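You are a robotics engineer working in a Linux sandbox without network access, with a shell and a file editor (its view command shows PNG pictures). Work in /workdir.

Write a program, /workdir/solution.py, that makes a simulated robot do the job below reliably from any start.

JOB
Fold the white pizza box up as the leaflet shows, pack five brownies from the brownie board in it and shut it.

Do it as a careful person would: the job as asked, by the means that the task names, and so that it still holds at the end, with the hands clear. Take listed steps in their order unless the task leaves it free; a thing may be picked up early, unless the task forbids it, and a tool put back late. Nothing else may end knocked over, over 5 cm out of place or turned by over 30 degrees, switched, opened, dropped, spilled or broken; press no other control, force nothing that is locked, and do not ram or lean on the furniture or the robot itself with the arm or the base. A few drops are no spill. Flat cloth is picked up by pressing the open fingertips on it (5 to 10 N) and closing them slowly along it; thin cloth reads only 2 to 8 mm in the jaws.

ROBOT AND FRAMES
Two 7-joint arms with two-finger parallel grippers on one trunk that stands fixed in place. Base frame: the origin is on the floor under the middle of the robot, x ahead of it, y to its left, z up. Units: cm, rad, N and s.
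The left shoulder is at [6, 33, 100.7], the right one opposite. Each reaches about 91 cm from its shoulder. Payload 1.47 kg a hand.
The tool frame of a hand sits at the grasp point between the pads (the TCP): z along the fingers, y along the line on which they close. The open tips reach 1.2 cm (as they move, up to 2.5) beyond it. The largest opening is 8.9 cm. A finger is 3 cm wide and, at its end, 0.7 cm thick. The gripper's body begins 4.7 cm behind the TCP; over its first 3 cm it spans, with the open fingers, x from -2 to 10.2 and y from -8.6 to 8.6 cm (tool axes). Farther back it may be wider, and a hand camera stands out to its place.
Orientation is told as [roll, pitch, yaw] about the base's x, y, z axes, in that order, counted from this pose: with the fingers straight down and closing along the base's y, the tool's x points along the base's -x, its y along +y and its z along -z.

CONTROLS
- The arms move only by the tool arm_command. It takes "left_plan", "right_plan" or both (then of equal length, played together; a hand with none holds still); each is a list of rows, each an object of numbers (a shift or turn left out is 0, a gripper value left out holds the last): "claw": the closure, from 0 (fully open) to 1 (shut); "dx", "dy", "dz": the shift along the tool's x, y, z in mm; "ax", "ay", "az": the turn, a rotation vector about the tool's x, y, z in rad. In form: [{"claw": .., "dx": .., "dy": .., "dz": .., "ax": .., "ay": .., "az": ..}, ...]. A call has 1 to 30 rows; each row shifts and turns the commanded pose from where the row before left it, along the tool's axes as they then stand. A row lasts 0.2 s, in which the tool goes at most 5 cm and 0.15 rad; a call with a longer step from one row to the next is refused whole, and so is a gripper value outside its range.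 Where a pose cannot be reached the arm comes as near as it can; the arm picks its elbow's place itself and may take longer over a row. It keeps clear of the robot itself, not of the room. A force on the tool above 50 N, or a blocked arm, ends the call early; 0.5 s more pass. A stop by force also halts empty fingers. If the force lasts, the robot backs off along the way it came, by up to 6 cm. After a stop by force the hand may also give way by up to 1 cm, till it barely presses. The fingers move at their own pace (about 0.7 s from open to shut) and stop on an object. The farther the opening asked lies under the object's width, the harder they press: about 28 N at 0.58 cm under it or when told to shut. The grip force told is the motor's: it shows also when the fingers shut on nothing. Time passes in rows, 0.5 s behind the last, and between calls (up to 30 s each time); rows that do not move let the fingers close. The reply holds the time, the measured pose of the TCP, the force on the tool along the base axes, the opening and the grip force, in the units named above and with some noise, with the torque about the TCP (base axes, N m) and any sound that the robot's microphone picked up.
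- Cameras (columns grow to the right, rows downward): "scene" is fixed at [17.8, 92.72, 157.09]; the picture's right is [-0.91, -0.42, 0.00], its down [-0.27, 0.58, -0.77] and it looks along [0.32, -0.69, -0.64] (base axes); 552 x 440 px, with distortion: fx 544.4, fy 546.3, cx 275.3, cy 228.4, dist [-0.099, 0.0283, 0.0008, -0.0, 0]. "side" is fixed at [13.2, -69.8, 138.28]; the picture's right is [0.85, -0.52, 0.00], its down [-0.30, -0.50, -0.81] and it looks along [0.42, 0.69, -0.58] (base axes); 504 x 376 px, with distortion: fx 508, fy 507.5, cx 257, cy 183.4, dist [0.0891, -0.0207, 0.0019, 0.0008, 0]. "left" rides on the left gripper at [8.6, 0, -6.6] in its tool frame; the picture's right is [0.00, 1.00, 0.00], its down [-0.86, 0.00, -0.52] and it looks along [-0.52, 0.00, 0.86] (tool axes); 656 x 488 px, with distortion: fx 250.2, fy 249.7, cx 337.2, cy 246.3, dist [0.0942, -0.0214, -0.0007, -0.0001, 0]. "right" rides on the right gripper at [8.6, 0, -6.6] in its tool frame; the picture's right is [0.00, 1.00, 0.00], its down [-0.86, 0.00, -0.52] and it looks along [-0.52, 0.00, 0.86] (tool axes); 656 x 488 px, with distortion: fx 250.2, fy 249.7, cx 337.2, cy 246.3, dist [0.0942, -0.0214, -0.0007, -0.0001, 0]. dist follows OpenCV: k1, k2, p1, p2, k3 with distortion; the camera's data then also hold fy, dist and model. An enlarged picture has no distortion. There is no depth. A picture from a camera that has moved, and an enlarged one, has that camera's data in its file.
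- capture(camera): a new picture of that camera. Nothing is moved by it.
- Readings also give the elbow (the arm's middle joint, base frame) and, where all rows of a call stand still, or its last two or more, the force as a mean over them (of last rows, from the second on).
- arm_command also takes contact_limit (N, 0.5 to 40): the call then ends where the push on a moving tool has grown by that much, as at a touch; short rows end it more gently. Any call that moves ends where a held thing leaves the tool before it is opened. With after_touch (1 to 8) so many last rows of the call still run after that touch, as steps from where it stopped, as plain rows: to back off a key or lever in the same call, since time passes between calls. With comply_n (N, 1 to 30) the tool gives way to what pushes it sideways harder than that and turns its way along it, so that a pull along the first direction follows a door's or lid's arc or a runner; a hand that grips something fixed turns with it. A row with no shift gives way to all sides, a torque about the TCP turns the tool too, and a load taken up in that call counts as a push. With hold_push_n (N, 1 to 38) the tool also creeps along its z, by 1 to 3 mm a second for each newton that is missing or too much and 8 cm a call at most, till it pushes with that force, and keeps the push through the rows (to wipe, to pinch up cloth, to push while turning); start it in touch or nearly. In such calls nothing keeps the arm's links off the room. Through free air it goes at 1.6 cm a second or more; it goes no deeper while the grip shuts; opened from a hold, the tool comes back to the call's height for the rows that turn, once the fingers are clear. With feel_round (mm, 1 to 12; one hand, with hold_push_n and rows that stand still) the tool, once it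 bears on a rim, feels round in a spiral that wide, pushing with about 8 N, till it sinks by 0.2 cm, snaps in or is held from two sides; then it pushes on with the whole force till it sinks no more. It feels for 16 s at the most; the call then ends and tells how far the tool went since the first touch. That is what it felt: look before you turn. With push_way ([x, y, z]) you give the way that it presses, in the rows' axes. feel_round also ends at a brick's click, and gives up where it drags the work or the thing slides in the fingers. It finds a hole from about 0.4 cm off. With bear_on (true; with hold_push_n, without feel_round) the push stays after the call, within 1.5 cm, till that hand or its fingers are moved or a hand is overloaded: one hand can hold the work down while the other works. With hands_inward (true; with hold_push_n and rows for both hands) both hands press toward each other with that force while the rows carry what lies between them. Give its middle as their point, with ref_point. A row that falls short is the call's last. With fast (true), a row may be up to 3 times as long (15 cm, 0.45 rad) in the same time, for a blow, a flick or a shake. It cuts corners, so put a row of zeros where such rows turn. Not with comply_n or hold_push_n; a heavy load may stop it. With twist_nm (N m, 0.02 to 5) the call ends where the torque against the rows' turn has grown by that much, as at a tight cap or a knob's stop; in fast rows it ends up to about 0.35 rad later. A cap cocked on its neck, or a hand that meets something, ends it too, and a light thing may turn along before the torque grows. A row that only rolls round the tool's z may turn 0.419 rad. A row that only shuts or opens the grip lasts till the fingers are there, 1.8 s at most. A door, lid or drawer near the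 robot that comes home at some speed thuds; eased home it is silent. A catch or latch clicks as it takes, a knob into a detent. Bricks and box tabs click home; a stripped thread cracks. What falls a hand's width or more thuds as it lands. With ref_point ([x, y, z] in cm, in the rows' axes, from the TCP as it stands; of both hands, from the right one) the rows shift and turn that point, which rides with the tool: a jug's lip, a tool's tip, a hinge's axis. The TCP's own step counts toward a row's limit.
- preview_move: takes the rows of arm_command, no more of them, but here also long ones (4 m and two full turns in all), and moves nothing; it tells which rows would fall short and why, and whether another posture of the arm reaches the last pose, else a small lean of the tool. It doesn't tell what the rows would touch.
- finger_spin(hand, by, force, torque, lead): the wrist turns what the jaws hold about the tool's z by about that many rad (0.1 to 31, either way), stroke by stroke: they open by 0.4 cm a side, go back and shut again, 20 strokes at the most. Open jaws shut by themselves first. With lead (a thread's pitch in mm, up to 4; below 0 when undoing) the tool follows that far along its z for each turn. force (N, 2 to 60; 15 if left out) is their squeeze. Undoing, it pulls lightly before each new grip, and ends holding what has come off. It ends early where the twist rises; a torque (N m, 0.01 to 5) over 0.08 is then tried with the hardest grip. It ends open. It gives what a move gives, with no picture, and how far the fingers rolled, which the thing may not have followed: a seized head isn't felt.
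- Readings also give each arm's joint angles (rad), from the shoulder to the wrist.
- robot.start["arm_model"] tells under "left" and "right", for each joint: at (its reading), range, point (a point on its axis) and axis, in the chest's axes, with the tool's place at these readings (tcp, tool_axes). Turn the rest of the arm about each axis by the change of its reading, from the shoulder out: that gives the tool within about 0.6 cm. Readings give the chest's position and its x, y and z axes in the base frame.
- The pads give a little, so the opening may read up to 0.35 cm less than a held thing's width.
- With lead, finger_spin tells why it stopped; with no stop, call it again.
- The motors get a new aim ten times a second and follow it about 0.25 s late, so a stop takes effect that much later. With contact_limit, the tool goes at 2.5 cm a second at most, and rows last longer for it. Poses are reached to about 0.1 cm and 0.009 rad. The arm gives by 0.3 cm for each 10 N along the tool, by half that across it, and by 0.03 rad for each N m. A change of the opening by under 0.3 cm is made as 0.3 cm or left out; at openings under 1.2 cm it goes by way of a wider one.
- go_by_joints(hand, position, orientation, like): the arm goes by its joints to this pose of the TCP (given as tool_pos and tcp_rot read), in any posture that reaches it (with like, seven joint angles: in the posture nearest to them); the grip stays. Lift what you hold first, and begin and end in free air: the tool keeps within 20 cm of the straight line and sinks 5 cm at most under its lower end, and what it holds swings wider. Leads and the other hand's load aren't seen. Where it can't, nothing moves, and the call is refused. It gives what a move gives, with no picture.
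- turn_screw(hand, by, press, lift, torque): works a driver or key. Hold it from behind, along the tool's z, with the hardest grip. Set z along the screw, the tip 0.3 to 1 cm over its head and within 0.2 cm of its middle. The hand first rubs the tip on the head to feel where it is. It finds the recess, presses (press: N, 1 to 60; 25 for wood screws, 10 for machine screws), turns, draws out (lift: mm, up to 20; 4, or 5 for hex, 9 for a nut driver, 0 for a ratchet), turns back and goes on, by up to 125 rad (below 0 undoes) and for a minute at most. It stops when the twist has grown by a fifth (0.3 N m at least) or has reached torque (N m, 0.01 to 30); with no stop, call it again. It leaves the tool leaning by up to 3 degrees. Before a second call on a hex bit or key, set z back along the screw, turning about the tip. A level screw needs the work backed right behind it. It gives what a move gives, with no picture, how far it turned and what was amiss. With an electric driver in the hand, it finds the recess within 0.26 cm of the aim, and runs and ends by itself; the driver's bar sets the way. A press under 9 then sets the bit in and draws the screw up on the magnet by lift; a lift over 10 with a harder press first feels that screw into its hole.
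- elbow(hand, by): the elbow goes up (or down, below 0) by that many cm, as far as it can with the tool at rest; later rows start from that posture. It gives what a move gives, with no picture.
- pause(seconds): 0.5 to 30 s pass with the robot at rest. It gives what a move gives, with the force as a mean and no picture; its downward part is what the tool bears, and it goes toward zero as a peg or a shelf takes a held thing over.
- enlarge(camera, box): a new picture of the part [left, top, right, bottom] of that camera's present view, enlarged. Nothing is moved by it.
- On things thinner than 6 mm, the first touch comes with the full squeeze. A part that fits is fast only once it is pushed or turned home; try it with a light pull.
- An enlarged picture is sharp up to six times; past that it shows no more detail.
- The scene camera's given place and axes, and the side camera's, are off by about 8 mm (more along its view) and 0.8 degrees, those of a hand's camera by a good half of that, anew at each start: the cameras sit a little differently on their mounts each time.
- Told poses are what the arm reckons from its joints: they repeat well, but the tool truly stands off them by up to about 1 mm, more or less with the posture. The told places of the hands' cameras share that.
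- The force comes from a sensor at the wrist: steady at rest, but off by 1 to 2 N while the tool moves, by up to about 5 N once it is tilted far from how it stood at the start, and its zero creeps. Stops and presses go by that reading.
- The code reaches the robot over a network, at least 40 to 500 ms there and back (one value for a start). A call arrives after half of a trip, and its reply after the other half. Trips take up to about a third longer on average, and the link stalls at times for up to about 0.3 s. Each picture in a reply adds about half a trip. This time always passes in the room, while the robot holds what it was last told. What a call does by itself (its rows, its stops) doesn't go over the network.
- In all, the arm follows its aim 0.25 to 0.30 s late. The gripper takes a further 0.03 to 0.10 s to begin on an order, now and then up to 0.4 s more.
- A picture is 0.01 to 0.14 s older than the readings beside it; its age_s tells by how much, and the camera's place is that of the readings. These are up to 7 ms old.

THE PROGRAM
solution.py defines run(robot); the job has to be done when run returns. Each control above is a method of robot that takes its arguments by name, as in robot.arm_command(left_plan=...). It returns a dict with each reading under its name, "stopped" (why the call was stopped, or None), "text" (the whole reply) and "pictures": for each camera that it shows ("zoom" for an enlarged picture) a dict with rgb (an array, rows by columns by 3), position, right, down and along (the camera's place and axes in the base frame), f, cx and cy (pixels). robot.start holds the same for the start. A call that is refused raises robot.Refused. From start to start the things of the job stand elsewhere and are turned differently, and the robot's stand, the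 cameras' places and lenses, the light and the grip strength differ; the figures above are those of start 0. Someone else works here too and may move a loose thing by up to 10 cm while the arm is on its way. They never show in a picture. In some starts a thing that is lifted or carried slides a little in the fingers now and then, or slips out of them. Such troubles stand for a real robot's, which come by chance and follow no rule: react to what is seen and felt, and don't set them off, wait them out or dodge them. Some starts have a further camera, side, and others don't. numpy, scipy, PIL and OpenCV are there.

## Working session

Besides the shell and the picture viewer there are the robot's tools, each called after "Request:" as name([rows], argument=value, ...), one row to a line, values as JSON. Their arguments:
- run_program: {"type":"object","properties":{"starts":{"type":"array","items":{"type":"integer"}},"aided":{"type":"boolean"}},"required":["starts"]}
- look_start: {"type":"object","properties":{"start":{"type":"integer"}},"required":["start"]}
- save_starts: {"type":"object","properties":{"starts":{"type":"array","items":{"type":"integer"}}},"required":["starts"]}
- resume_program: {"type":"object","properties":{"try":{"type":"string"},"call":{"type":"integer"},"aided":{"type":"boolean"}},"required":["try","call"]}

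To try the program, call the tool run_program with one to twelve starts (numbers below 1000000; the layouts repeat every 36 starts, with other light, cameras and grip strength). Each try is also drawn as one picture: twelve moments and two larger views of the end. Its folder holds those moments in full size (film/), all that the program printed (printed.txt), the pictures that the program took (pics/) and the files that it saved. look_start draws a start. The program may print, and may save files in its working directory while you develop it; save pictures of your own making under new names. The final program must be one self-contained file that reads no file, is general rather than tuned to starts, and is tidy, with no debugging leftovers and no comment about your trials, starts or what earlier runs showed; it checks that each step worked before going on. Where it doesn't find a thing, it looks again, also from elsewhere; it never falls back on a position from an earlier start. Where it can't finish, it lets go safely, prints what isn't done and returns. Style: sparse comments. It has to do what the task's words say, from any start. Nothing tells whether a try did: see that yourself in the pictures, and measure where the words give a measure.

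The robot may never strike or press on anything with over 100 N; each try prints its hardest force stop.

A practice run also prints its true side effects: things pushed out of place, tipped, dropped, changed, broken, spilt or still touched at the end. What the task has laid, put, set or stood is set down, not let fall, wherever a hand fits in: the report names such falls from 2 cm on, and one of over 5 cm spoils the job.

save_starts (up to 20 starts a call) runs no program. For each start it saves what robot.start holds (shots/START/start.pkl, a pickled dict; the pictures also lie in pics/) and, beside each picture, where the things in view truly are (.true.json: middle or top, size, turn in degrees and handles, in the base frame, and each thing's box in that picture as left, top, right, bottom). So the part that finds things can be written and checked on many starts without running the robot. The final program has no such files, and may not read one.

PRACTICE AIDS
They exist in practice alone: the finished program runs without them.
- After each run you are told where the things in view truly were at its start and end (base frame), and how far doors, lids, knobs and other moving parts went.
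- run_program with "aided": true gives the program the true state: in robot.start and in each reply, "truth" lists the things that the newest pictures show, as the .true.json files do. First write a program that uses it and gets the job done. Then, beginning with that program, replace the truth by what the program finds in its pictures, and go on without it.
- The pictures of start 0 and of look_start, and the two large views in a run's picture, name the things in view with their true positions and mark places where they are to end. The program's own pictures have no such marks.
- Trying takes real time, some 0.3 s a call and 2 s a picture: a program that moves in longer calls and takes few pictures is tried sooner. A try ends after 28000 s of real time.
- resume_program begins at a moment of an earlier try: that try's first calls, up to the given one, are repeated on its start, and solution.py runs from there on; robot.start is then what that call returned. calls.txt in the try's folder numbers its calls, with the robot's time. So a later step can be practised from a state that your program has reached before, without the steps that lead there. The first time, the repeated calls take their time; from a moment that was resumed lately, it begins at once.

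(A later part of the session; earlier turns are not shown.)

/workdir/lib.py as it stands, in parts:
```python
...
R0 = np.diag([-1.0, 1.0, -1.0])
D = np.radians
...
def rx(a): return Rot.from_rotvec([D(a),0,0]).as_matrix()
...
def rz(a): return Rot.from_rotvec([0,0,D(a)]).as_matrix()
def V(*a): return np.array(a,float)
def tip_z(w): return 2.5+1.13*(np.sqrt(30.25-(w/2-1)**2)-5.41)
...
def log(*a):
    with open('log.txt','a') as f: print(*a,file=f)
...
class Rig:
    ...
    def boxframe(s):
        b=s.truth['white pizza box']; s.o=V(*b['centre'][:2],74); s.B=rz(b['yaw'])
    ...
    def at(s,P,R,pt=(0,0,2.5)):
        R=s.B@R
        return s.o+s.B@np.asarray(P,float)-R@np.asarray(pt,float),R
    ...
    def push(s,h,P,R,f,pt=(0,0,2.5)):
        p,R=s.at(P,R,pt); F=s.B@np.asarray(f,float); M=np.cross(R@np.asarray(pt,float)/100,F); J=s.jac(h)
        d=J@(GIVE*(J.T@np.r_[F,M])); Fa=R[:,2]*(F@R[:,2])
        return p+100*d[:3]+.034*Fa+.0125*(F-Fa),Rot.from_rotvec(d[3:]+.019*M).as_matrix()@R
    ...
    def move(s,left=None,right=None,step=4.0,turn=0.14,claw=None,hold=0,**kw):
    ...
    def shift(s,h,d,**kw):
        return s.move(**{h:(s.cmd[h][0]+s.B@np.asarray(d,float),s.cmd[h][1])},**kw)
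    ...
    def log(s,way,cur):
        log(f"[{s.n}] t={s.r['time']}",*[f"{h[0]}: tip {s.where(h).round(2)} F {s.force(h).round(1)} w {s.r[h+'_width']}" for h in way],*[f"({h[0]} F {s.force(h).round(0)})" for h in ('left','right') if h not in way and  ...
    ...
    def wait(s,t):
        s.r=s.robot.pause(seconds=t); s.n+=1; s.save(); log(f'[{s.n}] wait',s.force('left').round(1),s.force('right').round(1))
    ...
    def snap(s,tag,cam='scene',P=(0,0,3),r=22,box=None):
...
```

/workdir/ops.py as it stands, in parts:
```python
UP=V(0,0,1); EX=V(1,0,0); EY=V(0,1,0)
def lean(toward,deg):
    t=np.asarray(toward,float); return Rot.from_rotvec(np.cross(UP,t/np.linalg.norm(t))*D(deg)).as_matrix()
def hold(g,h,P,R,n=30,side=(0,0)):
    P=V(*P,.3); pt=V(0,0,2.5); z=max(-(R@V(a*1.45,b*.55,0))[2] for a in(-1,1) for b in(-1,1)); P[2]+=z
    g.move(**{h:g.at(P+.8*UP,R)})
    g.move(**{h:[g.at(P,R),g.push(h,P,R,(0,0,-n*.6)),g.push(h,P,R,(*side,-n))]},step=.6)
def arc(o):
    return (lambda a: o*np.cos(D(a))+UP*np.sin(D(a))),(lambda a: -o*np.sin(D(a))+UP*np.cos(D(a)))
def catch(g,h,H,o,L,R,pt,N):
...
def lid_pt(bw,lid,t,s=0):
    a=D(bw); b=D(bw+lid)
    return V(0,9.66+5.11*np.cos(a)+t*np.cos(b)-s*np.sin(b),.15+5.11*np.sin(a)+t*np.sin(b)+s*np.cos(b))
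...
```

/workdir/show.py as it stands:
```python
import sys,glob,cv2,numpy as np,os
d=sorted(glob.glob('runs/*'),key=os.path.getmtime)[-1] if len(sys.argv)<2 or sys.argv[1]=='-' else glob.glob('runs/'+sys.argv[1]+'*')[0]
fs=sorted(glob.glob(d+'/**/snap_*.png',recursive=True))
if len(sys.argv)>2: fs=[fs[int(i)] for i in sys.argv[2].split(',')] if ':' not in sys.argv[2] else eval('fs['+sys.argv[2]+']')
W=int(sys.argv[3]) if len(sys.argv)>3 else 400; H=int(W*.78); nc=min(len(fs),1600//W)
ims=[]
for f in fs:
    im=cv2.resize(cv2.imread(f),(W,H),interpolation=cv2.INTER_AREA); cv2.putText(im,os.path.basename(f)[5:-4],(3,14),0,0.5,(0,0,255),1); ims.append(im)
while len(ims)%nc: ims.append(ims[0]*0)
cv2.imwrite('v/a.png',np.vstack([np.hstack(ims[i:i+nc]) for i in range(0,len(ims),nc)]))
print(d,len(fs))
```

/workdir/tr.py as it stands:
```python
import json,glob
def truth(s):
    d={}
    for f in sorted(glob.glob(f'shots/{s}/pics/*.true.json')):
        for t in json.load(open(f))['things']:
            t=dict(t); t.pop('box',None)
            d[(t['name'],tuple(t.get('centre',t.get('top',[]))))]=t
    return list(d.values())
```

```bash
cd /workdir && ./L | sed 's/(r F[^)]*)//; s/lbe=102//; s/ls=90.*//' | cut -c1-220
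```

```text
[143] t=238.8 l: tip [-0.22 39.86  0.63] F [-0.1  0.   0.4] w 0.0    rbe=90
[144] t=240.9 l: tip [-0.2  38.86 -0.03] F [ 0.2 14.   1.4] w 0.0    rbe=90
  edge [-0.2  37.42 -0.03] [ 0.3 14.   1. ]
[145] t=241.8 l: tip [-0.2  38.85 -0.03] F [ 0.  14.2  1.4] w 0.0    rbe=90
  edge [-0.2  37.41 -0.03] [ 0.1 14.2  1. ]
[146] t=242.6 l: tip [-0.2  38.86 -0.03] F [-0.7 14.2  3.2] w 0.0    rbe=90
  edge [-0.2  37.41 -0.03] [-0.6 14.2  2.8]
[147] t=243.5 l: tip [-0.2  38.86 -0.03] F [-0.9 14.   3.4] w 0.0    rbe=90
[148] t=245.6 l: tip [-0.18 34.9   4.32] F [-7.9  4.3 18.4] w 0.0    lf=87 
[149] t=247.6 l: tip [-0.17 35.02  4.29] F [-8.6  4.1 17.9] w 0.0    lf=85 
[150] t=249.7 l: tip [-0.15 33.75  4.26] F [-8.5 -1.  19.8] w 0.0    lf=102 
[151] t=251.8 l: tip [-0.15 33.75  4.25] F [-8.3 -1.3 19.6] w 0.0    lf=102 
[152] t=253.8 l: tip [-0.14 34.36  4.29] F [-8.2  0.9 18.9] w 0.0    lf=94 
[153] t=255.9 l: tip [-0.16 35.08  4.27] F [-8.   3.2 17.4] w 0.0    lf=84 
[154] t=258.0 l: tip [-0.16 35.89  4.12] F [-7.1  5.9 15.3] w 0.0    lf=73 
[155] t=260.0 l: tip [-0.18 36.69  3.77] F [-5.5  6.9 11.9] w 0.0    lf=61 
[156] t=262.1 l: tip [-0.17 37.38  3.27] F [-4.   6.9  8.5] w 0.0    lf=50 
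[157] t=264.2 l: tip [-0.19 37.92  2.7 ] F [-3.3  5.2  5.5] w 0.0    lf=40 rbe=90 rs=91
[158] t=266.2 l: tip [-0.14 35.    4.32] F [-8.3  3.4 18.2] w 0.0    lf=86 
[159] t=268.3 l: tip [-0.12 32.56  3.81] F [-5.5 -6.1 16.4] w 0.0    lf=120 
[160] t=270.4 l: tip [-0.12 32.55  3.8 ] F [-5.2 -6.2 16.5] w 0.0    lf=120 
[161] t=272.4 l: tip [-0.2  34.41  3.52] F [-0.3  1.3 -0.3] w 0.0    lf=95 
[162] t=274.5 l: tip [-0.17 34.96  3.55] F [0.1 0.8 0.2] w 0.0    lf=87 
[163] t=277.3 l: tip [-0.18 35.51  3.46] F [0.1 0.7 0.6] w 0.0    lf=80 
[164] t=279.4 l: tip [-0.12 36.21  3.14] F [-0.2 -0.1  0.3] w 0.0    lf=69 
[165] t=281.5 l: tip [-0.16 36.89  2.88] F [-0.3  0.2  0. ] w 0.0    lf=67 
[166] t=283.6 l: tip [-0.12 37.52  2.41] F [ 0.  -0.1  0.4] w 0.0    lf=67 
[167] t=285.6 l: tip [-0.16 34.75  3.5 ] F [0.2 0.8 0.6] w 0.0    lf=90 
[168] t=287.7 l: tip [-0.13 32.46  2.52] F [0.4 3.2 1.1] w 0.0    lf=134 
[169] t=289.8 l: tip [-0.13 32.46  2.51] F [0.4 2.9 1. ] w 0.0    lf=134 
[170] t=291.8 l: tip [-0.15 34.37  3.42] F [-0.3  0.4  0.1] w 0.0    lf=96 
[171] t=293.9 l: tip [-0.14 34.89  3.48] F [-0.1  0.5  0.2] w 0.0    lf=88 
[172] t=295.9 l: tip [-0.1  35.49  3.37] F [0.3 0.3 0.2] w 0.0    lf=80 
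[173] t=298.0 l: tip [-0.12 36.18  3.23] F [-0.2 -0.1  0.1] w 0.0    lf=76 
[174] t=300.1 l: tip [-0.07 36.9   2.86] F [-0.3  0.   0.2] w 0.0    lf=76 
[175] t=302.1 l: tip [-0.11 37.49  2.46] F [-0.1  0.2  0.1] w 0.0    lf=76 
```

```bash
cd /workdir && python3 - <<'EOF'
s=open('ops.py').read()
s+='''
def flap2(g,h,H,o,L,yaw,top=135,N=17,wait=5,T=3.5):
    H=V(*H,.15); o=V(*o,0); R=rz(yaw)@R0; u,n=arc(o)
    pt=V(-1.45*np.sign(R[:,0]@o),0,2.5)
    d,dz=catch(g,h,H,o,L,R,pt,N); H=H+o*d
    g.move(**{h:[g.push(h,H+u(a)*L-n(a)*.15+UP*dz,R,-N*u(a)+T*n(a),pt) for a in(12,24,36)]},step=5,hold=2)
    g.move(**{h:[g.at(H+u(30)*L+o*1.6,R,pt),g.at(H+o*(L+1)+UP*.1,R,pt)]})
    def C(a):
        if a>=90: return g.push(h,H+u(a)*(L-1.1)-n(a)*.15,R,T*n(a),pt)
        P=H+u(a)*L-n(a)*.15; P[2]=max(P[2]-1.1,.25)
        return g.push(h,P,R,-o*np.interp(a,[12,24,48,90],[3,6,5,T]),pt)
    g.move(**{h:[C(a) for a in (14,24,36,48,60,75,90,*np.linspace(90,top,5)[1:])]},step=5)
    g.wait(wait)
    P=lambda a: g.at(H+u(a)*(L-1.1)-n(a)*.15,R,pt)
    g.move(**{h:[P(a) for a in np.linspace(top,60,5)[1:]]+[g.at(H+o*(L+.5)+UP*3.5,R,pt),g.at(H+o*(L+.5)+UP*9,R,pt)]})
def pinch_front(g,h,x=0,z=2.5):
    R=rz(180)@R0
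    g.move(**{h:[(*g.at((x,-9.34,9),R),3.5),g.at((x,-9.34,z),R)]})
    g.move(**{h:(*g.cmd[h],0)},hold=3)
def lift2(g,lf=52,top=55,h='left'):
    def C(a,up=0):
        d=a+lf; R=rx(d-90)@rz(180)@R0
        return g.at(lid_pt(a,0,18.33)+V(0,np.cos(D(d)),np.sin(D(d)))*(2.2+up),R)
    g.move(**{h:[(*C(0,7),3.),C(0)]})
    g.move(**{h:(*C(0),0)},hold=3)
    g.move(**{h:[C(a) for a in np.linspace(0,top,7)[1:]]},step=3); g.wait(2)
    g.move(**{h:[C(a) for a in np.linspace(top,22,4)[1:]]},step=3)
    g.move(**{h:(*C(22),3.5)},hold=3); g.move(**{h:C(20,6)})
'''
open('ops.py','w').write(s)
EOF
cat > e.py <<'EOF'
def run(robot):
    np.set_printoptions(suppress=True,linewidth=200)
    g=Rig(robot); g.boxframe()
    RH=lean((0,-1,0),30)@rz(180)@R0
    flap2(g,'left',(0,33.1),(0,1),4.3,270,top=92,wait=.5)
    g.snap('flap',P=(0,24,3),r=18); g.boxframe()
    g.move(left=[g.at((-14,36,13),rz(200)@R0),g.at((-14,26,12),R0)],right=[g.at((0,23,3),RH),g.at((3,24,3),RH)])
    hold(g,'right',(3,24),RH,29,(-6,0))
    flap2(g,'left',(-8.73,25.5),(-1,0),4.42,0,top=155)
    g.snap('w1',P=(0,24,3),r=18); g.boxframe()
    g.move(left=[g.at((-13,35,14),R0),g.at((12,35,14),R0),g.at((16,27,12),R0)],right=[g.at((3,24,3),RH),g.at((-3,23,3),RH)])
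    hold(g,'right',(-3,23),RH,29,(6,0))
    flap2(g,'left',(8.73,26),(1,0),4.42,0,top=155,wait=5)
    g.move(right=g.at((0,20,12),RH),left=g.at((10,36,14),R0))
    g.move(right=g.at((0,-9,12),rz(180)@R0),left=g.at((0,38,14),rz(180)@R0))
    g.snap('w2',P=(0,14,3),r=28); g.boxframe()
    pinch_front(g,'right'); lift2(g)
    g.snap('lift',P=(0,14,3),r=28); g.boxframe()
EOF
./B 042 142
```

```text
Tue Dec 29 03:41:51 2026
```

Request:
resume_program(try="042_start24", call=142, aided=true)

```text
start 24: the program ran to its end; ended at 333 s after 45 calls; force stops 0; side effects: sale box front is still touched; sale box inner is still touched; picture: runs/049_start24/film.png
truly, at the start (base frame, cm): white pizza box middle [52.1, 10.0, 74.1], turned 0.0 degrees; brownie middle [64.8, -31.1, 75.9], turned 97.0 degrees; white pizza box inside top [52.1, 10.1, 74.3], turned 0.0 degrees; brownie middle [63.6, -23.8, 75.9], turned 105.0 degrees; brownie middle [56.5, -32.5, 75.9], turned 96.0 degrees; brownie middle [47.5, -30.3, 75.9], turned 100.0 degrees; brownie middle [55.2, -25.2, 75.9], turned 102.0 degrees; white pizza box left side middle [40.4, 9.9, 74.1], turned to 0.0 degrees (shut 90.0, open 0.0); white pizza box left back ear middle [40.4, 22.1, 74.1], turned to 0.0 degrees (shut 90.0, open 0.0); white pizza box left front ear middle [40.5, -2.3, 74.1], turned to -0.0 degrees (shut 90.0, open 0.0); white pizza box back wall middle [52.1, 22.2, 74.1], turned to -0.0 degrees (shut 90.0, open 0.0); white pizza box front wall middle [52.2, -2.3, 74.1], turned to -0.0 degrees (shut 90.0, open 0.0); white pizza box wall top middle [52.2, -5.1, 74.1], turned to -0.0 degrees (shut 90.0, open 0.0); white pizza box right side middle [63.8, 10.0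, 74.1], turned to 0.0 degrees (shut 90.0, open 0.0); white pizza box inner wall middle [52.2, -8.0, 74.1], turned to 0.0 degrees (shut 90.0, open 0.0); white pizza box right back ear middle [63.8, 22.2, 74.1], turned to 0.0 degrees (shut 90.0, open 0.0)
truly, at the end (base frame, cm): white pizza box middle [51.1, 2.3, 74.2], turned 1.0 degrees; brownie middle [64.8, -31.1, 75.9], turned 97.0 degrees; white pizza box inside top [51.1, 2.5, 74.3], turned 1.0 degrees; brownie middle [63.6, -23.8, 75.9], turned 105.0 degrees; brownie middle [56.5, -32.5, 75.9], turned 96.0 degrees; brownie middle [47.5, -30.3, 75.9], turned 100.0 degrees; brownie middle [55.2, -25.2, 75.9], turned 102.0 degrees; white pizza box wall top middle [51.3, -7.0, 79.3], turned to 78.9 degrees (shut 90.0, open 0.0); white pizza box inner wall middle [51.3, -6.7, 76.9], turned to 101.4 degrees (shut 90.0, open 0.0); white pizza box front wall middle [51.3, -7.3, 76.7], turned to 89.7 degrees (shut 90.0, open 0.0); white pizza box right front ear middle [57.5, -6.9, 76.7], turned to 89.6 degrees (shut 90.0, open 0.0); white pizza box lid flap middle [50.6, 36.0, 80.6], turned to 46.9 degrees (shut 90.0, open 0.0); white pizza box left side middle [42.0, 2.2, 76.7], turned to 90.1 degrees (shut 90.0, open 0.0); white pizza box right side middle [60.2, 2.5, 76.7], turned to 90.6 degrees (shut 90.0, open 0.0); white pizza box lid middle [50.8, 26.0, 77.1], turned to -1.5 degrees (shut 90.0, open 0.0); white pizza box left back ear middle [44.6, 11.0, 76.7], turned to 102.2 degrees (shut 90.0, open 0.0)
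truly, parts that move: white pizza box left side turns from 90 (shut) to 0 (open) degrees: 0 at the start, 0 to 90.2 on the way, 90.1 at the end; white pizza box left back ear turns from 90 (shut) to 0 (open) degrees: 0 at the start, 0 to 102.3 on the way, 102.2 at the end; white pizza box left front ear turns from 90 (shut) to 0 (open) degrees: -0 at the start, -0 to -0 on the way, -0 at the end; white pizza box back wall turns from 90 (shut) to 0 (open) degrees: -0 at the start, -0 to -0 on the way, -0 at the end; white pizza box front wall turns from 90 (shut) to 0 (open) degrees: -0 at the start, -0 to 90.3 on the way, 89.7 at the end; white pizza box wall top turns from 90 (shut) to 0 (open) degrees: -0 at the start, -0 to 80.1 on the way, 78.9 at the end; white pizza box right side turns from 90 (shut) to 0 (open) degrees: 0 at the start, 0 to 90.6 on the way, 90.6 at the end; white pizza box inner wall turns from 90 (shut) to 0 (open) degrees: 0 at the start, 0 to 101.4 on the way, 101.4 at the end
```

```bash
cd /workdir && ./L | sed 's/(r F[^)]*)//; s/lbe=102//; s/ls=90//; s/rbe=90//; s/rs=91//' | cut -c1-200
```

```text
[143] t=238.8 l: tip [-0.19 39.85  0.65] F [ 0.  -0.1  0.3] w 0.0    
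[144] t=241.2 l: tip [-0.22 38.86 -0.04] F [-1.2 14.6  2.3] w 0.0    
  edge [-0.22 37.41 -0.04] [-1.2 14.7  2. ]
[145] t=242.9 l: tip [-0.21 38.08  2.46] F [ 0.8 13.5  5.3] w 0.0    lf=36  
[146] t=243.9 l: tip [-0.23 40.11  0.26] F [ 0.4 -0.1  0.1] w 0.0    lf=13 
[147] t=246.8 l: tip [-0.17 34.77  3.43] F [0.3 2.6 1. ] w 0.0    lf=89   
[148] wait [0.4 2.5 1.2] [ 1.  -5.9 24.7]
[149] t=250.8 l: tip [-0.21 39.65  9.05] F [0.  0.  0.2] w 0.0    lf=47   
[151] SNAP flap  lf=47    [([51.5, 2.9, 74.2], 0.0, 0)]
[153] t=259.6 l: tip [-14.24  26.26  11.92] F [-0.2  0.   0.2] w 0.0 r: tip [ 3.07 23.94  2.77] F [-0.2 -1.  -0.1] w 0.0   lf=47   
[154] t=260.4 r: tip [ 3.18 24.03  1.42] F [-0.2 -0.8  0.2] w 0.0   lf=47   
[155] t=262.9 r: tip [ 3.11 23.97  0.27] F [ 5.8 -2.3 26.4] w 0.0   lf=47   
[156] t=264.6 l: tip [-15.62  25.72   0.54] F [ 0.  -0.2  0.3] w 0.0    lf=47   
[157] t=266.6 l: tip [-14.84  25.72  -0.05] F [-18.3  -0.8   5.2] w 0.0    lf=47   
  edge [-13.39  25.73  -0.05] [-18.3  -0.6   4.9]
[158] t=268.3 l: tip [-14.24  25.74   2.18] F [-13.8  -0.7   1.4] w 0.0    lf=47 llw=31   
[159] t=269.4 l: tip [-16.02  25.78   0.13] F [ 0.  -0.1  0.2] w 0.0    lf=47 llw=10   
[160] t=272.2 l: tip [-7.59 25.74  1.59] F [-2.2 -1.4  4. ] w 0.0    lf=47 llw=155   
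[161] wait [-1.8 -1.5  3.5] [ 5.9 -1.7 26.3]
[162] t=279.9 l: tip [-15.53  25.83   9.03] F [ 0.1 -0.1  0.3] w 0.0    lf=47 llw=91   
[163] SNAP w1  lf=47 llw=91    [([51.3, 2.9, 74.2], 0.0, 0)]
[164] t=284.1 l: tip [15.78 27.44 11.93] F [0.1 0.  0.2] w 0.0 r: tip [-2.96 22.96  2.78] F [-0.3 -1.  -0.3] w 0.0   lf=47 llw=91   
[165] t=285.1 r: tip [-2.92 23.    1.16] F [-0.5 -1.1 -0.4] w 0.0   lf=47 llw=91   
[166] t=287.2 r: tip [-2.9  23.03  0.28] F [-5.4 -0.4 24.5] w 0.0   lf=47 llw=91   
[167] t=289.7 l: tip [15.25 26.31  0.59] F [0.  0.1 0.2] w 0.0    lf=47 llw=91   
[168] t=291.7 l: tip [13.93 26.21 -0.07] F [4.7 0.6 7.3] w 0.0    lf=47 llw=91   
  edge [12.48 26.21 -0.06] [4.7 0.5 7.1]
[169] t=292.8 l: tip [13.71 26.31 -0.06] F [16.4  0.2  1.5] w 0.0    lf=47 llw=91   
  edge [12.26 26.3  -0.06] [16.4  0.1  1.3]
[170] t=294.5 l: tip [12.69 26.52  2.41] F [16.4  1.8  4.5] w 0.0    lf=47 llw=91   rlw=35 
[171] t=295.7 l: tip [14.49 26.26  0.19] F [-0.1 -0.2  0. ] w 0.0    lf=47 llw=91   rlw=13 
[172] t=298.6 l: tip [ 6.17 26.21  1.65] F [ 1.6 -0.9  3.9] w 0.0    lf=47 llw=91   rlw=154 
[173] wait [ 3.2 -0.7  2.6] [-8.8 -2.4 26.4]
[174] t=306.2 l: tip [13.99 26.27  9.12] F [-0.1  0.   0.2] w 0.0    lf=47 llw=91   rlw=90 
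[175] t=308.5 l: tip [ 9.86 36.17 13.95] F [0.1 0.2 0. ] w 0.0 r: tip [ 0.03 20.04 11.71] F [-0.2 -0.8 -0.2] w 0.0   lf=47 llw=91   rlw=90 
[176] t=314.8 l: tip [-0.18 38.22 13.97] F [0.3 0.  0. ] w 0.0 r: tip [-0.03 -8.98 11.81] F [-0.1  0.1 -0.4] w 0.0  fw=90  lf=47   rlw=90  wt=80
[177] SNAP w2 fw=90 iw=99  lf=47  rfe=90 rlw=90  wt=80 [([51.0, 2.3, 74.2], 1.0, 0)]
[178] t=316.2 r: tip [-0.02 -9.39  2.35] F [-0.  -0.1 -0.2] w 3.49  fw=90 iw=99  lf=47   rfe=90  wt=80
[179] t=318.1 r: tip [-0.02 -9.38  2.31] F [-0.1  0.  -0.1] w 0.96  fw=90 iw=100  lf=47   rfe=90  wt=80
[180] t=320.1 l: tip [-0.14 34.79  1.77] F [ 1.6  0.1 -1.8] w 3.01  fw=90 iw=100 lf=47 llw=91  rfe=90  wt=80
[181] t=322.0 l: tip [-0.13 34.62  1.91] F [ 0.7 -0.9  3.3] w 0.32  fw=90 iw=100 lf=51 llw=91  rfe=90  wt=80
[182] t=325.2 l: tip [-0.19 22.75 21.35] F [-1.1  0.6  0.3] w 0.32  fw=90 iw=101 lf=50 lid=14 llw=91  rfe=90  wt=79
[183] wait [-1.   0.9  0.4] [-0.  -0.8  0. ]
[184] t=329.7 l: tip [-0.11 32.21 10.96] F [ 0.7 -0.7 -0.9] w 0.32  fw=90 iw=101 lf=52 lid=2 llw=91  rfe=90  wt=79
[185] t=331.3 l: tip [-0.18 32.24 10.91] F [ 0.8 -0.  -0.6] w 3.49  fw=90 iw=101 lf=47 lid=-1 llw=91  rfe=90  wt=79
[186] t=332.4 l: tip [-0.18 34.52 15.92] F [ 0.9 -0.  -0.6] w 3.49  fw=90 iw=101  lf=47 lid=-2  rfe=90  wt=79
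[187] SNAP lift fw=90 iw=101  lf=47 lid=-2  rfe=90  wt=79 [([51.1, 2.3, 74.2], 1.0, 0)]
```

```bash
cd /workdir && python3 - <<'EOF'
from tr import truth
import collections,numpy as np
S=collections.defaultdict(collections.Counter)
for s in range(36):
    T=truth(s)
    for t in T:
        S[t['name']][(tuple(t.get('size',[])),round(t.get('centre',t.get('top'))[2],1))]+=1
for k,v in S.items(): print(k,dict(v))
for s in range(36):
    T=truth(s); b=[t for t in T if t['name']=='white pizza box'][0]; bo=[t for t in T if t['name']=='brownie board']
    br=np.array([t['centre'][:2] for t in T if t['name']=='brownie'])
    d=np.linalg.norm(br[:,None]-br[None],axis=2)+99*np.eye(len(br))
    print(s,b['centre'][:2],b['yaw'],'|',bo and (bo[0]['centre'],bo[0]['yaw']),len(br),d.min().round(1),br.min(0),br.max(0),[t['yaw'] for t in T if t['name']=='brownie'])
print([t for t in truth(0) if t['name'] in('brownie','brownie board')][:3])
EOF
```

```text
white pizza box {((18.3, 19.3, 0.3), 74.2): 21, ((18.3, 19.3, 0.3), 74.1): 15}
brownie {((4.0, 4.0, 1.8), 76.1): 19, ((4.0, 4.0, 1.8), 76.2): 11, ((4.0, 4.0, 1.8), 76.0): 15, ((4.0, 4.0, 1.8), 75.9): 135}
white pizza box inside {((15.6, 15.6), 74.3): 36}
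white pizza box back wall {((), 74.1): 16, ((), 74.2): 20}
white pizza box left side {((), 74.2): 20, ((), 74.1): 16}
white pizza box left back ear {((), 74.1): 16, ((), 74.2): 19}
white pizza box right side {((), 74.2): 10, ((), 74.1): 12}
white pizza box right back ear {((), 74.1): 5, ((), 74.2): 6}
brownie board {((15.0, 26.0, 1.0), 74.7): 4, ((15.0, 26.0, 1.0), 74.5): 15}
white pizza box front wall {((), 74.2): 17, ((), 74.1): 15}
white pizza box lid {((), 74.1): 8, ((), 74.2): 6}
white pizza box wall top {((), 74.2): 16, ((), 74.1): 13}
white pizza box left front ear {((), 74.1): 15, ((), 74.2): 19}
white pizza box left lid wing {((), 74.1): 16, ((), 74.2): 5}
white pizza box inner wall {((), 74.1): 21, ((), 74.2): 4}
white pizza box right front ear {((), 74.2): 3, ((), 74.1): 1}
white pizza box right lid wing {((), 74.2): 3}
white pizza box lid flap {((), 74.2): 1, ((), 74.1): 1}
0 [52.9, -4.7] -4.0 | ([53.9, -29.4, 74.7], 64.0) 5 7.2 [ 46.3 -36.5] [ 63.2 -25.8] [69.0, 60.0, 64.0, 62.0, 67.0]
1 [55.5, 6.8] 14.0 | ([62.0, -27.4, 74.5], -77.0) 5 7.4 [ 52.9 -32.9] [ 70.3 -23.8] [-80.0, -77.0, -71.0, -74.0, -79.0]
2 [59.1, -8.1] -6.0 | [] 5 7.4 [ 60.5 -42.1] [ 77.  -30.3] [65.0, 62.0, 56.0, 59.0, 57.0]
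3 [52.8, 1.7] -10.0 | [] 5 7.3 [ 51.8 -29.4] [ 69.2 -20.6] [103.0, 106.0, 97.0, 99.0, 101.0]
4 [49.7, 8.9] -5.0 | [] 5 7.4 [ 41.8 -36.3] [ 59.  -28.4] [85.0, 83.0, 92.0, 87.0, 89.0]
5 [55.4, -5.9] 33.0 | ([64.3, -33.2, 74.7], -103.0) 5 7.3 [ 55.2 -36.8] [ 72.6 -27.8] [-103.0, -100.0, -105.0, -106.0, -97.0]
6 [59.6, 1.7] -17.0 | ([55.4, -28.2, 74.5], -88.0) 5 7.4 [ 46.8 -32.2] [ 63.9 -24.5] [-92.0, -88.0, -90.0, -85.0, -83.0]
7 [55.7, 7.2] -14.0 | [] 5 7.4 [ 52.5 -33.7] [ 69.9 -24.7] [-73.0, -80.0, -75.0, -82.0, -78.0]
8 [57.4, 0.9] 27.0 | ([60.6, -29.3, 74.5], 108.0) 5 7.4 [ 52.5 -32.8] [ 69.8 -23.1] [106.0, 108.0, 111.0, 113.0, 104.0]
9 [55.3, 4.7] 23.0 | ([49.0, -33.7, 74.5], -177.0) 5 7.4 [ 44.8 -42.1] [ 52.7 -25. ] [-174.0, -177.0, -171.0, -179.0, 180.0]
10 [54.7, 2.1] -13.0 | ([55.4, -30.3, 74.5], -103.0) 5 7.4 [ 46.3 -33.9] [ 63.7 -24.8] [-106.0, -103.0, -105.0, -100.0, -97.0]
11 [60.4, 2.1] -2.0 | [] 5 7.4 [ 65.3 -41.6] [ 82.6 -31.9] [74.0, 71.0, 67.0, 69.0, 76.0]
12 [54.1, -1.5] 1.0 | ([54.9, -25.9, 74.7], -104.0) 5 7.3 [ 45.8 -29.5] [ 63.2 -20.4] [-101.0, -108.0, -99.0, -106.0, -104.0]
13 [64.8, -1.0] -3.0 | ([72.7, -28.2, 74.7], 71.0) 5 7.4 [ 64.7 -34.5] [ 82.  -24.7] [71.0, 69.0, 73.0, 67.0, 76.0]
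14 [55.3, -6.8] -1.0 | [] 5 7.3 [ 54.5 -37.6] [ 71.7 -27.6] [-113.0, -116.0, -115.0, -107.0, -110.0]
15 [58.3, 2.5] -8.0 | [] 5 7.4 [ 61.8 -35.6] [ 79.  -27.9] [-88.0, -92.0, -90.0, -83.0, -85.0]
16 [56.7, 7.8] 11.0 | ([52.5, -31.0, 74.5], -81.0) 5 7.4 [ 43.5 -35.9] [ 60.9 -27.3] [-83.0, -81.0, -76.0, -85.0, -79.0]
17 [62.3, 9.7] 24.0 | ([66.3, -20.5, 74.5], -91.0) 5 7.4 [ 57.8 -24.2] [ 74.8 -16.7] [-85.0, -93.0, -88.0, -91.0, -94.0]
18 [63.3, 3.9] -16.0 | [] 5 7.3 [ 59.2 -33.3] [ 76.6 -23.9] [-109.0, -107.0, -103.0, -100.0, -105.0]
19 [63.3, 17.9] 5.0 | ([63.4, -21.1, 74.5], 106.0) 5 7.4 [ 55.3 -24.6] [ 72.6 -15.2] [108.0, 104.0, 111.0, 106.0, 102.0]
20 [61.0, -10.7] 7.0 | [] 5 7.2 [ 67.1 -36.5] [ 84.4 -28.5] [-93.0, -98.0, -99.0, -95.0, -90.0]
21 [57.5, 5.4] 15.0 | ([65.8, -29.6, 74.5], -116.0) 5 7.3 [ 56.5 -33.4] [ 73.4 -22.6] [-111.0, -120.0, -118.0, -116.0, -113.0]
22 [54.9, 0.7] -20.0 | ([59.9, -28.0, 74.5], 111.0) 5 7.4 [ 51.9 -31.4] [ 69.1 -21.5] [116.0, 113.0, 107.0, 109.0, 111.0]
23 [58.2, 2.2] 17.0 | [] 5 7.4 [ 58.6 -31.9] [ 75.7 -21.8] [115.0, 112.0, 110.0, 108.0, 117.0]
24 [52.1, 10.0] 0.0 | [] 5 7.4 [ 47.5 -32.5] [ 64.8 -23.8] [97.0, 105.0, 96.0, 100.0, 102.0]
25 [61.0, 0.5] 38.0 | [] 5 7.3 [ 59.7 -33.4] [ 77.1 -24.4] [-81.0, -74.0, -79.0, -77.0, -72.0]
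26 [54.6, -9.8] -13.0 | [] 5 7.3 [ 62.7 -45.5] [ 80.1 -36.7] [-81.0, -79.0, -74.0, -76.0, -83.0]
27 [63.2, -5.2] 15.0 | [] 5 7.3 [ 70.3 -40.5] [ 87.6 -31.1] [-109.0, -100.0, -108.0, -105.0, -103.0]
28 [58.6, 6.4] 21.0 | [] 5 7.4 [ 55.4 -36.4] [ 72.2 -25.4] [68.0, 59.0, 66.0, 61.0, 63.0]
29 [54.8, 5.0] -4.0 | [] 5 7.4 [ 56.1 -38.3] [ 70.6 -23.5] [-46.0, -41.0, -44.0, -39.0, -48.0]
30 [51.7, 8.1] -2.0 | ([55.6, -24.3, 74.5], -109.0) 5 7.4 [ 46.3 -27.8] [ 63.6 -18. ] [-113.0, -111.0, -106.0, -109.0, -104.0]
31 [46.2, 9.4] -25.0 | ([52.6, -26.8, 74.5], -98.0) 5 7.4 [ 43.6 -30.5] [ 61.  -21.9] [-98.0, -101.0, -96.0, -93.0, -102.0]
32 [59.5, 10.6] 21.0 | ([64.2, -31.1, 74.5], -90.0) 5 7.4 [ 55.7 -34.8] [ 72.7 -27.4] [-84.0, -90.0, -87.0, -92.0, -93.0]
33 [62.8, -5.1] 18.0 | ([57.4, -34.1, 74.5], -108.0) 5 7.4 [ 48.2 -37.7] [ 65.5 -28. ] [-105.0, -110.0, -103.0, -108.0, -112.0]
34 [62.3, 1.8] 10.0 | [] 5 7.4 [ 55.4 -35.7] [ 72.4 -28.2] [86.0, 87.0, 95.0, 89.0, 92.0]
35 [56.2, 2.2] 3.0 | ([51.5, -38.2, 74.5], -72.0) 5 7.4 [ 42.3 -44.4] [ 59.6 -34.7] [-72.0, -75.0, -74.0, -69.0, -66.0]
[{'name': 'brownie', 'centre': [63.2, -29.9, 76.1], 'size': [4.0, 4.0, 1.8], 'yaw': 69.0, 'tilt': 1, 'foot_top_z': [75.2, 77.1]}, {'name': 'brownie', 'centre': [52.3, -32.7, 76.1], 'size': [4.0, 4.0, 1.8], 'yaw': 60.0, 'tilt': 1, 'foot_top_z': [75.1, 77.0]}, {'name': 'brownie', 'centre': [46.3, -25.8, 76.2], 'size': [4.0, 4.0, 1.8], 'yaw': 64.0, 'tilt': 1, 'foot_top_z': [75.2, 77.1]}]
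```

```bash
cd /workdir && cat > e.py <<'EOF'
def run(robot):
    np.set_printoptions(suppress=True,linewidth=200)
    g=Rig(robot); g.boxframe(); h='right'
    g.move(right=(*g.cmd[h],3),hold=3); g.shift(h,(0,0,10)); g.move(left=(*g.at((0,40,16),rz(180)@R0),0))
    B=[(47.5,-30.3,100),(55.2,-25.2,102),(56.5,-32.5,96),(63.6,-23.8,105),(64.8,-31.1,97)]
    S=[(-5.4,3.8),(0,3.8),(5.4,3.8),(-3,-3),(3,-3)]
    def W(x,y,z,yaw): R=rz(yaw)@R0; return V(x,y,z+2.45),R
    for (x,y,yaw),(sx,sy),ws in zip(B,S,((4.1,),(4.0,),(3.9,),(3.8,),(3.7,))):
        g.move(right=[(*W(x,y,84,yaw+90),5.6),W(x,y,75.3,yaw+90)])
        if sx==-5.4: g.snap('b',cam=h)
        g.move(right=(*g.cmd[h],4.5),hold=3)
        for w in ws:
            g.move(right=(*g.cmd[h],w),hold=4); log('   grip',w,g.r['right_width'],g.r['right_grip_force'])
        g.shift(h,(0,0,1.5)); g.wait(1); log('   grip',w,g.r['right_width'],g.r['right_grip_force'])
        R=rz(180)@R0
        g.move(right=[W(x,y,80.8,yaw+90),g.at((sx,sy,6.8),R),g.at((sx,sy,.7),R)],step=3); log('   grip',w,g.r['right_width'],g.r['right_grip_force'])
        g.move(right=(*g.cmd[h],4.9),hold=3); g.shift(h,(0,0,9))
    g.snap('end',cam=h); g.snap('end',P=(0,-12,2),r=25)
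EOF
./B 049 187
```

```text
Tue Dec 29 03:45:44 2026
```

Request:
resume_program(try="049_start24", call=187, aided=true)

```text
start 24: the program ran to its end; ended at 417 s after 47 calls; force stops 0; side effects: none; picture: runs/050_start24/film.png
truly, at the start (base frame, cm): white pizza box middle [52.1, 10.0, 74.1], turned 0.0 degrees; brownie middle [64.8, -31.1, 75.9], turned 97.0 degrees; white pizza box inside top [52.1, 10.1, 74.3], turned 0.0 degrees; brownie middle [63.6, -23.8, 75.9], turned 105.0 degrees; brownie middle [56.5, -32.5, 75.9], turned 96.0 degrees; brownie middle [47.5, -30.3, 75.9], turned 100.0 degrees; brownie middle [55.2, -25.2, 75.9], turned 102.0 degrees; white pizza box left side middle [40.4, 9.9, 74.1], turned to 0.0 degrees (shut 90.0, open 0.0); white pizza box left back ear middle [40.4, 22.1, 74.1], turned to 0.0 degrees (shut 90.0, open 0.0); white pizza box left front ear middle [40.5, -2.3, 74.1], turned to -0.0 degrees (shut 90.0, open 0.0); white pizza box back wall middle [52.1, 22.2, 74.1], turned to -0.0 degrees (shut 90.0, open 0.0); white pizza box front wall middle [52.2, -2.3, 74.1], turned to -0.0 degrees (shut 90.0, open 0.0); white pizza box wall top middle [52.2, -5.1, 74.1], turned to -0.0 degrees (shut 90.0, open 0.0); white pizza box right side middle [63.8, 10.0, 74.1], turned to 0.0 degrees (shut 90.0, open 0.0); white pizza box inner wall middle [52.2, -8.0, 74.1], turned to 0.0 degrees (shut 90.0, open 0.0); white pizza box right back ear middle [63.8, 22.2, 74.1], turned to 0.0 degrees (shut 90.0, open 0.0)
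truly, at the end (base frame, cm): white pizza box middle [51.1, 2.3, 74.1], turned 1.0 degrees; brownie middle [51.1, 6.1, 75.2], turned 91.0 degrees; white pizza box inside top [51.1, 2.5, 74.3], turned 1.0 degrees; brownie middle [56.4, 6.2, 75.2], turned 91.0 degrees; brownie middle [48.1, -0.7, 75.2], turned 91.0 degrees; brownie middle [54.2, -0.6, 75.2], turned 91.0 degrees; brownie middle [47.5, -30.3, 75.9], turned 100.0 degrees; white pizza box wall top middle [51.3, -7.0, 79.3], turned to 77.4 degrees (shut 90.0, open 0.0); white pizza box inner wall middle [51.3, -6.6, 76.9], turned to 101.6 degrees (shut 90.0, open 0.0); white pizza box right side middle [60.3, 2.5, 76.7], turned to 90.6 degrees (shut 90.0, open 0.0); white pizza box front wall middle [51.3, -7.3, 76.7], turned to 89.6 degrees (shut 90.0, open 0.0); white pizza box lid flap middle [50.6, 36.0, 80.6], turned to 46.9 degrees (shut 90.0, open 0.0); white pizza box left side middle [42.0, 2.2, 76.7], turned to 90.1 degrees (shut 90.0, open 0.0); white pizza box right back ear middle [57.3, 11.8, 76.7], turned to 89.8 degrees (shut 90.0, open 0.0); white pizza box left back ear middle [44.6, 10.9, 76.7], turned to 102.2 degrees (shut 90.0, open 0.0); white pizza box back wall middle [50.9, 14.5, 74.7], turned to 12.8 degrees (shut 90.0, open 0.0)
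truly, parts that move: white pizza box left side turns from 90 (shut) to 0 (open) degrees: 0 at the start, 0 to 90.2 on the way, 90.1 at the end; white pizza box left back ear turns from 90 (shut) to 0 (open) degrees: 0 at the start, 0 to 102.3 on the way, 102.2 at the end; white pizza box left front ear turns from 90 (shut) to 0 (open) degrees: -0 at the start, -0 to -0 on the way, -0 at the end; white pizza box back wall turns from 90 (shut) to 0 (open) degrees: -0 at the start, -0 to 12.8 on the way, 12.8 at the end; white pizza box front wall turns from 90 (shut) to 0 (open) degrees: -0 at the start, -0 to 90.3 on the way, 89.6 at the end; white pizza box wall top turns from 90 (shut) to 0 (open) degrees: -0 at the start, -0 to 80.1 on the way, 77.4 at the end; white pizza box right side turns from 90 (shut) to 0 (open) degrees: 0 at the start, 0 to 90.6 on the way, 90.6 at the end; white pizza box inner wall turns from 90 (shut) to 0 (open) degrees: 0 at the start, 0 to 101.6 on the way, 101.6 at the end
```

```bash
cd /workdir && ./L | sed 's/ [a-z]*=[-0-9]*//g' | cut -c1-200;  python3 show.py - : 520
```

```text
[188].2 r: tip [-0.1  -9.33  2.32] F [-0.2  0.3 -0.1] w 2.94 
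[189].5 r: tip [-0.15 -9.35 12.33] F [-0.3  0.2 -0.3] w 2.94 
[190].7 l: tip [-0.14 40.35 15.96] F [-0.2  0.2 -0.2] w 0.0 
[191].2 r: tip [ -4.21 -32.57   1.09] F [-0.1  0.   0.1] w 5.57 
[192] SNAP b [([51.1, 2.3, 74.1], 1.0, 0)]
[193].1 r: tip [ -4.23 -32.53   1.1 ] F [-0.1  0.1  0. ] w 4.45 
[194].7 r: tip [ -4.23 -32.53   1.1 ] F [ 0.1  0.1 -0.1] w 4.03 
   grip 4.1 4.03 0.0
[195].6 r: tip [ -4.22 -32.55   2.64] F [-0.1  0.1 -0.1] w 4.03 
[196] wait [-0.  -0.1 -0.1] [-0.1  0.  -0.2]
   grip 4.1 4.03 0.0
[197].4 r: tip [-5.38  3.93  0.49] F [ 0.2 -0.  -0.2] w 4.03 
   grip 4.1 4.03 0.1
[198].1 r: tip [-5.37  3.87  0.46] F [ 0.   0.  -0.1] w 4.83 
[199].4 r: tip [-5.41  3.78  9.44] F [-0.  -0.2 -0.3] w 4.83 
[200].4 r: tip [  3.53 -27.61   1.05] F [ 0.3 -0.1 -0.2] w 5.57 
[201].1 r: tip [  3.58 -27.53   1.06] F [ 0.1 -0.  -0.2] w 4.45 
[202].8 r: tip [  3.59 -27.53   1.06] F [ 0.2 -0.1 -0.1] w 4.0 
   grip 4.0 4.0 0.6
[203].6 r: tip [  3.57 -27.55   2.61] F [-0.1  0.  -0.4] w 4.0 
[204] wait [0.  0.1 0.2] [ 0.1 -0.1 -0.5]
   grip 4.0 4.0 0.5
[205].1 r: tip [0.06 3.8  0.49] F [ 0.3 -0.3 -0.2] w 3.97 
   grip 4.0 3.97 0.4
[206].7 r: tip [-0.03  3.82  0.46] F [-0.  -0.1 -0.2] w 4.86 
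[207].0 r: tip [-0.08  3.81  9.38] F [-0.1 -0.1 -0.5] w 4.86 
[208].3 r: tip [  4.77 -34.87   0.96] F [-0.1 -0.1 -0.1] w 5.57 
[209].9 r: tip [  4.72 -34.84   0.94] F [-0.  -0.1  0.1] w 4.48 
[210].8 r: tip [  4.73 -34.83   0.95] F [0.  0.  0.3] w 3.9 
   grip 3.9 3.9 0.8
[211].6 r: tip [  4.76 -34.89   2.47] F [-0.4 -0.2 -0.4] w 3.9 
[212] wait [ 0.1 -0.   0. ] [-0.2  0.  -0.5]
   grip 3.9 3.97 0.9
[213].5 r: tip [5.41 3.81 0.35] F [ 0.2 -0.1  0.5] w 3.9 
   grip 3.9 3.9 1.2
[214].1 r: tip [5.4  3.81 0.35] F [-0.2 -0.1 -0.1] w 4.93 
[215].4 r: tip [5.43 3.84 9.35] F [-0.2 -0.1 -0.6] w 4.93 
[216].4 r: tip [ 11.98 -26.31   0.93] F [ 0.   0.2 -0.4] w 5.6 
[217].1 r: tip [ 12.03 -26.3    0.91] F [-0.2 -0.2 -0.3] w 4.51 
[218].8 r: tip [ 12.02 -26.27   0.97] F [-0.1 -0.2 -0.1] w 3.84 stopped in row 5 (right hand): the held thing left the tool; the commanded pose is now the measured one
   grip 3.8 3.84 1.8
[219].7 r: tip [ 11.95 -26.28   2.44] F [-0.  -0.1 -0.6] w 3.81 
[220] wait [-0.  -0.1  0.1] [-0.  -0.1 -0.5]
   grip 3.8 3.81 1.0
[221].9 r: tip [-3.   -2.96  0.76] F [ 0.1 -0.1 -0.5] w 3.81 
   grip 3.8 3.81 1.1
[222].6 r: tip [-3.   -2.96  0.76] F [ 0.1 -0.  -0.2] w 4.93 
[223].9 r: tip [-2.99 -3.    9.75] F [-0.1 -0.1 -0.3] w 4.93 
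[224].9 r: tip [ 13.15 -33.68   1.33] F [0.2 0.1 0. ] w 5.6 
[225].6 r: tip [ 13.1  -33.63   1.29] F [ 0.1 -0.1 -0.2] w 4.51 
[226].5 r: tip [ 13.1  -33.63   1.31] F [ 0.   0.  -0.1] w 3.78 
   grip 3.7 3.78 1.4
[227].5 r: tip [ 13.05 -33.6    2.73] F [ 0.1 -0.1 -0.6] w 3.78 
[228] wait [-0.  -0.1 -0.2] [ 0.1 -0.  -0.5]
   grip 3.7 3.78 1.1
[229].9 r: tip [ 3.   -2.99  0.73] F [ 0.1  0.2 -0.2] w 3.78 
   grip 3.7 3.78 1.5
[230].6 r: tip [ 3.   -2.99  0.72] F [0.  0.2 0. ] w 4.83 
[231].0 r: tip [ 2.98 -2.96  9.8 ] F [-0.1  0.  -0.1] w 4.83 
[232] SNAP end [([51.1, 2.3, 74.1], 1.0, 0)]
[234] SNAP end [([51.1, 2.3, 74.1], 1.0, 0)]
runs/050_start24 3
```

View /workdir/v/a.png

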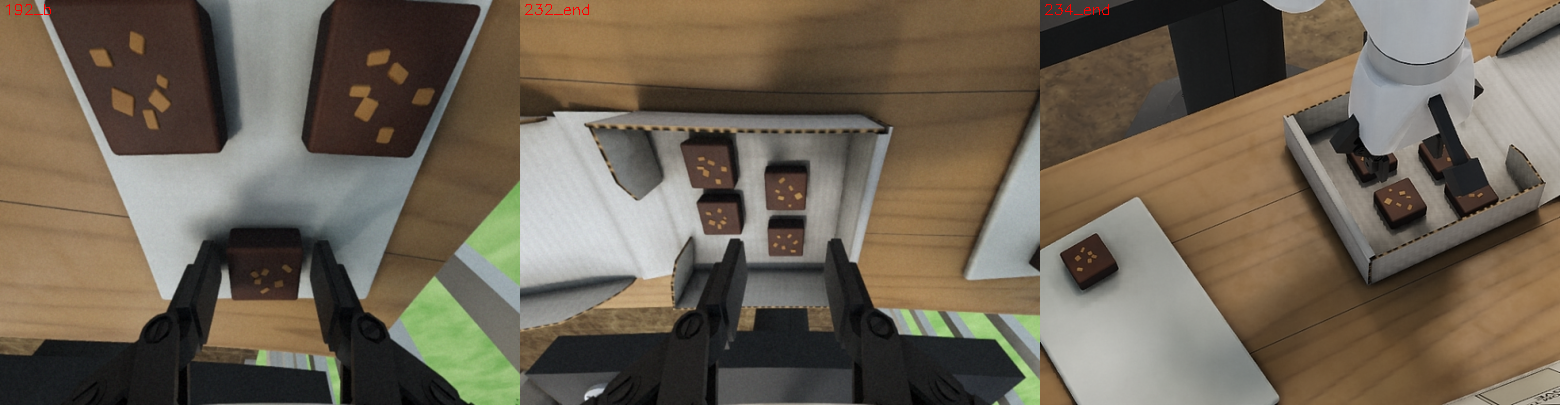

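```bash
cd /workdir
cat > e.py <<'EOF'
def run(robot):
    np.set_printoptions(suppress=True,linewidth=200)
    g=Rig(robot); g.boxframe(); h='left'
    def RP(y,z,ln,f=0):
        RR=lean(-EY,ln)@rz(90)@R0
        return g.push('right',(0,y,z),RR,(0,0,-f),V(1.45*np.sign(RR[1,0]),0,tip_z(6)))
    def LP(P,ln,f=0):
        R=lean(EY,ln)@rz(270)@R0
        return g.push('left',P,R,(0,0,-f),V(1.45*np.sign(-R[1,0]),0,2.5))
    g.move(right=[(*RP(-8,11,10),6),RP(-11.5,8,30),RP(-10.6,3,30),RP(-9.85,3,30)],left=[LP((0,40,14),35),LP((0,38,6),35),LP((0,33,2.2),35)],step=3)
    tip=lambda b,ln: LP(lid_pt(b,0,18.33,-.15)-3*V(0,np.sin(D(ln)),np.cos(D(ln))),ln)
    C=lambda b,l,t,f=0: LP(lid_pt(b,l,t,-.15),19,f)
    g.move(left=[tip(b,ln) for b,ln in((12,35),(25,35),(35,30),(45,25),(55,20),(65,19))],step=3)
    g.move(left=[C(75,0,15),C(89,0,14),C(90,15,14),C(90,25,14)],step=3); g.snap('up',P=(0,5,10),r=24)
    g.move(left=[C(90,l,14) for l in(35,45,55,65,71)],step=2)
    g.move(left=[C(90,71,t) for t in(10,6,4)]+[C(90,71,2.6,4),C(90,71,2,15)],step=1.5)
    g.snap('stamp',P=(0,0,6),r=18)
    g.move(right=[RP(-12.8,4,25),RP(-12.6,7.4,10)],step=2)
    for y,z in((-11,7.3),(-10.2,6.6),(-9.3,6.1),(-8.4,5.9)): g.move(right=RP(y,z,10),step=1)
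    g.move(right=RP(-8.4,5.65,10,8),hold=2); g.snap('tuck',P=(0,0,6),r=18)
    g.move(left=[C(90,71,3,3),C(90,71,12)],step=2)
    for l in(74,77,80,83): g.move(left=C(90,l,12))
    g.move(right=RP(-8.6,6.2,10)); g.move(right=RP(-12,9,15))
    g.move(left=[C(90,88,12),C(90,90,12,8)],step=.5,hold=3)
    g.snap('shut',P=(0,0,4),r=16)
    g.shift('left',(0,0,6)); g.wait(5); g.shift('left',(0,10,6))
    g.snap('end',P=(0,0,4),r=16); g.wait(30); g.snap('end',cam='right')
EOF
./B 050 231
```

```text
Tue Dec 29 03:50:55 2026
```

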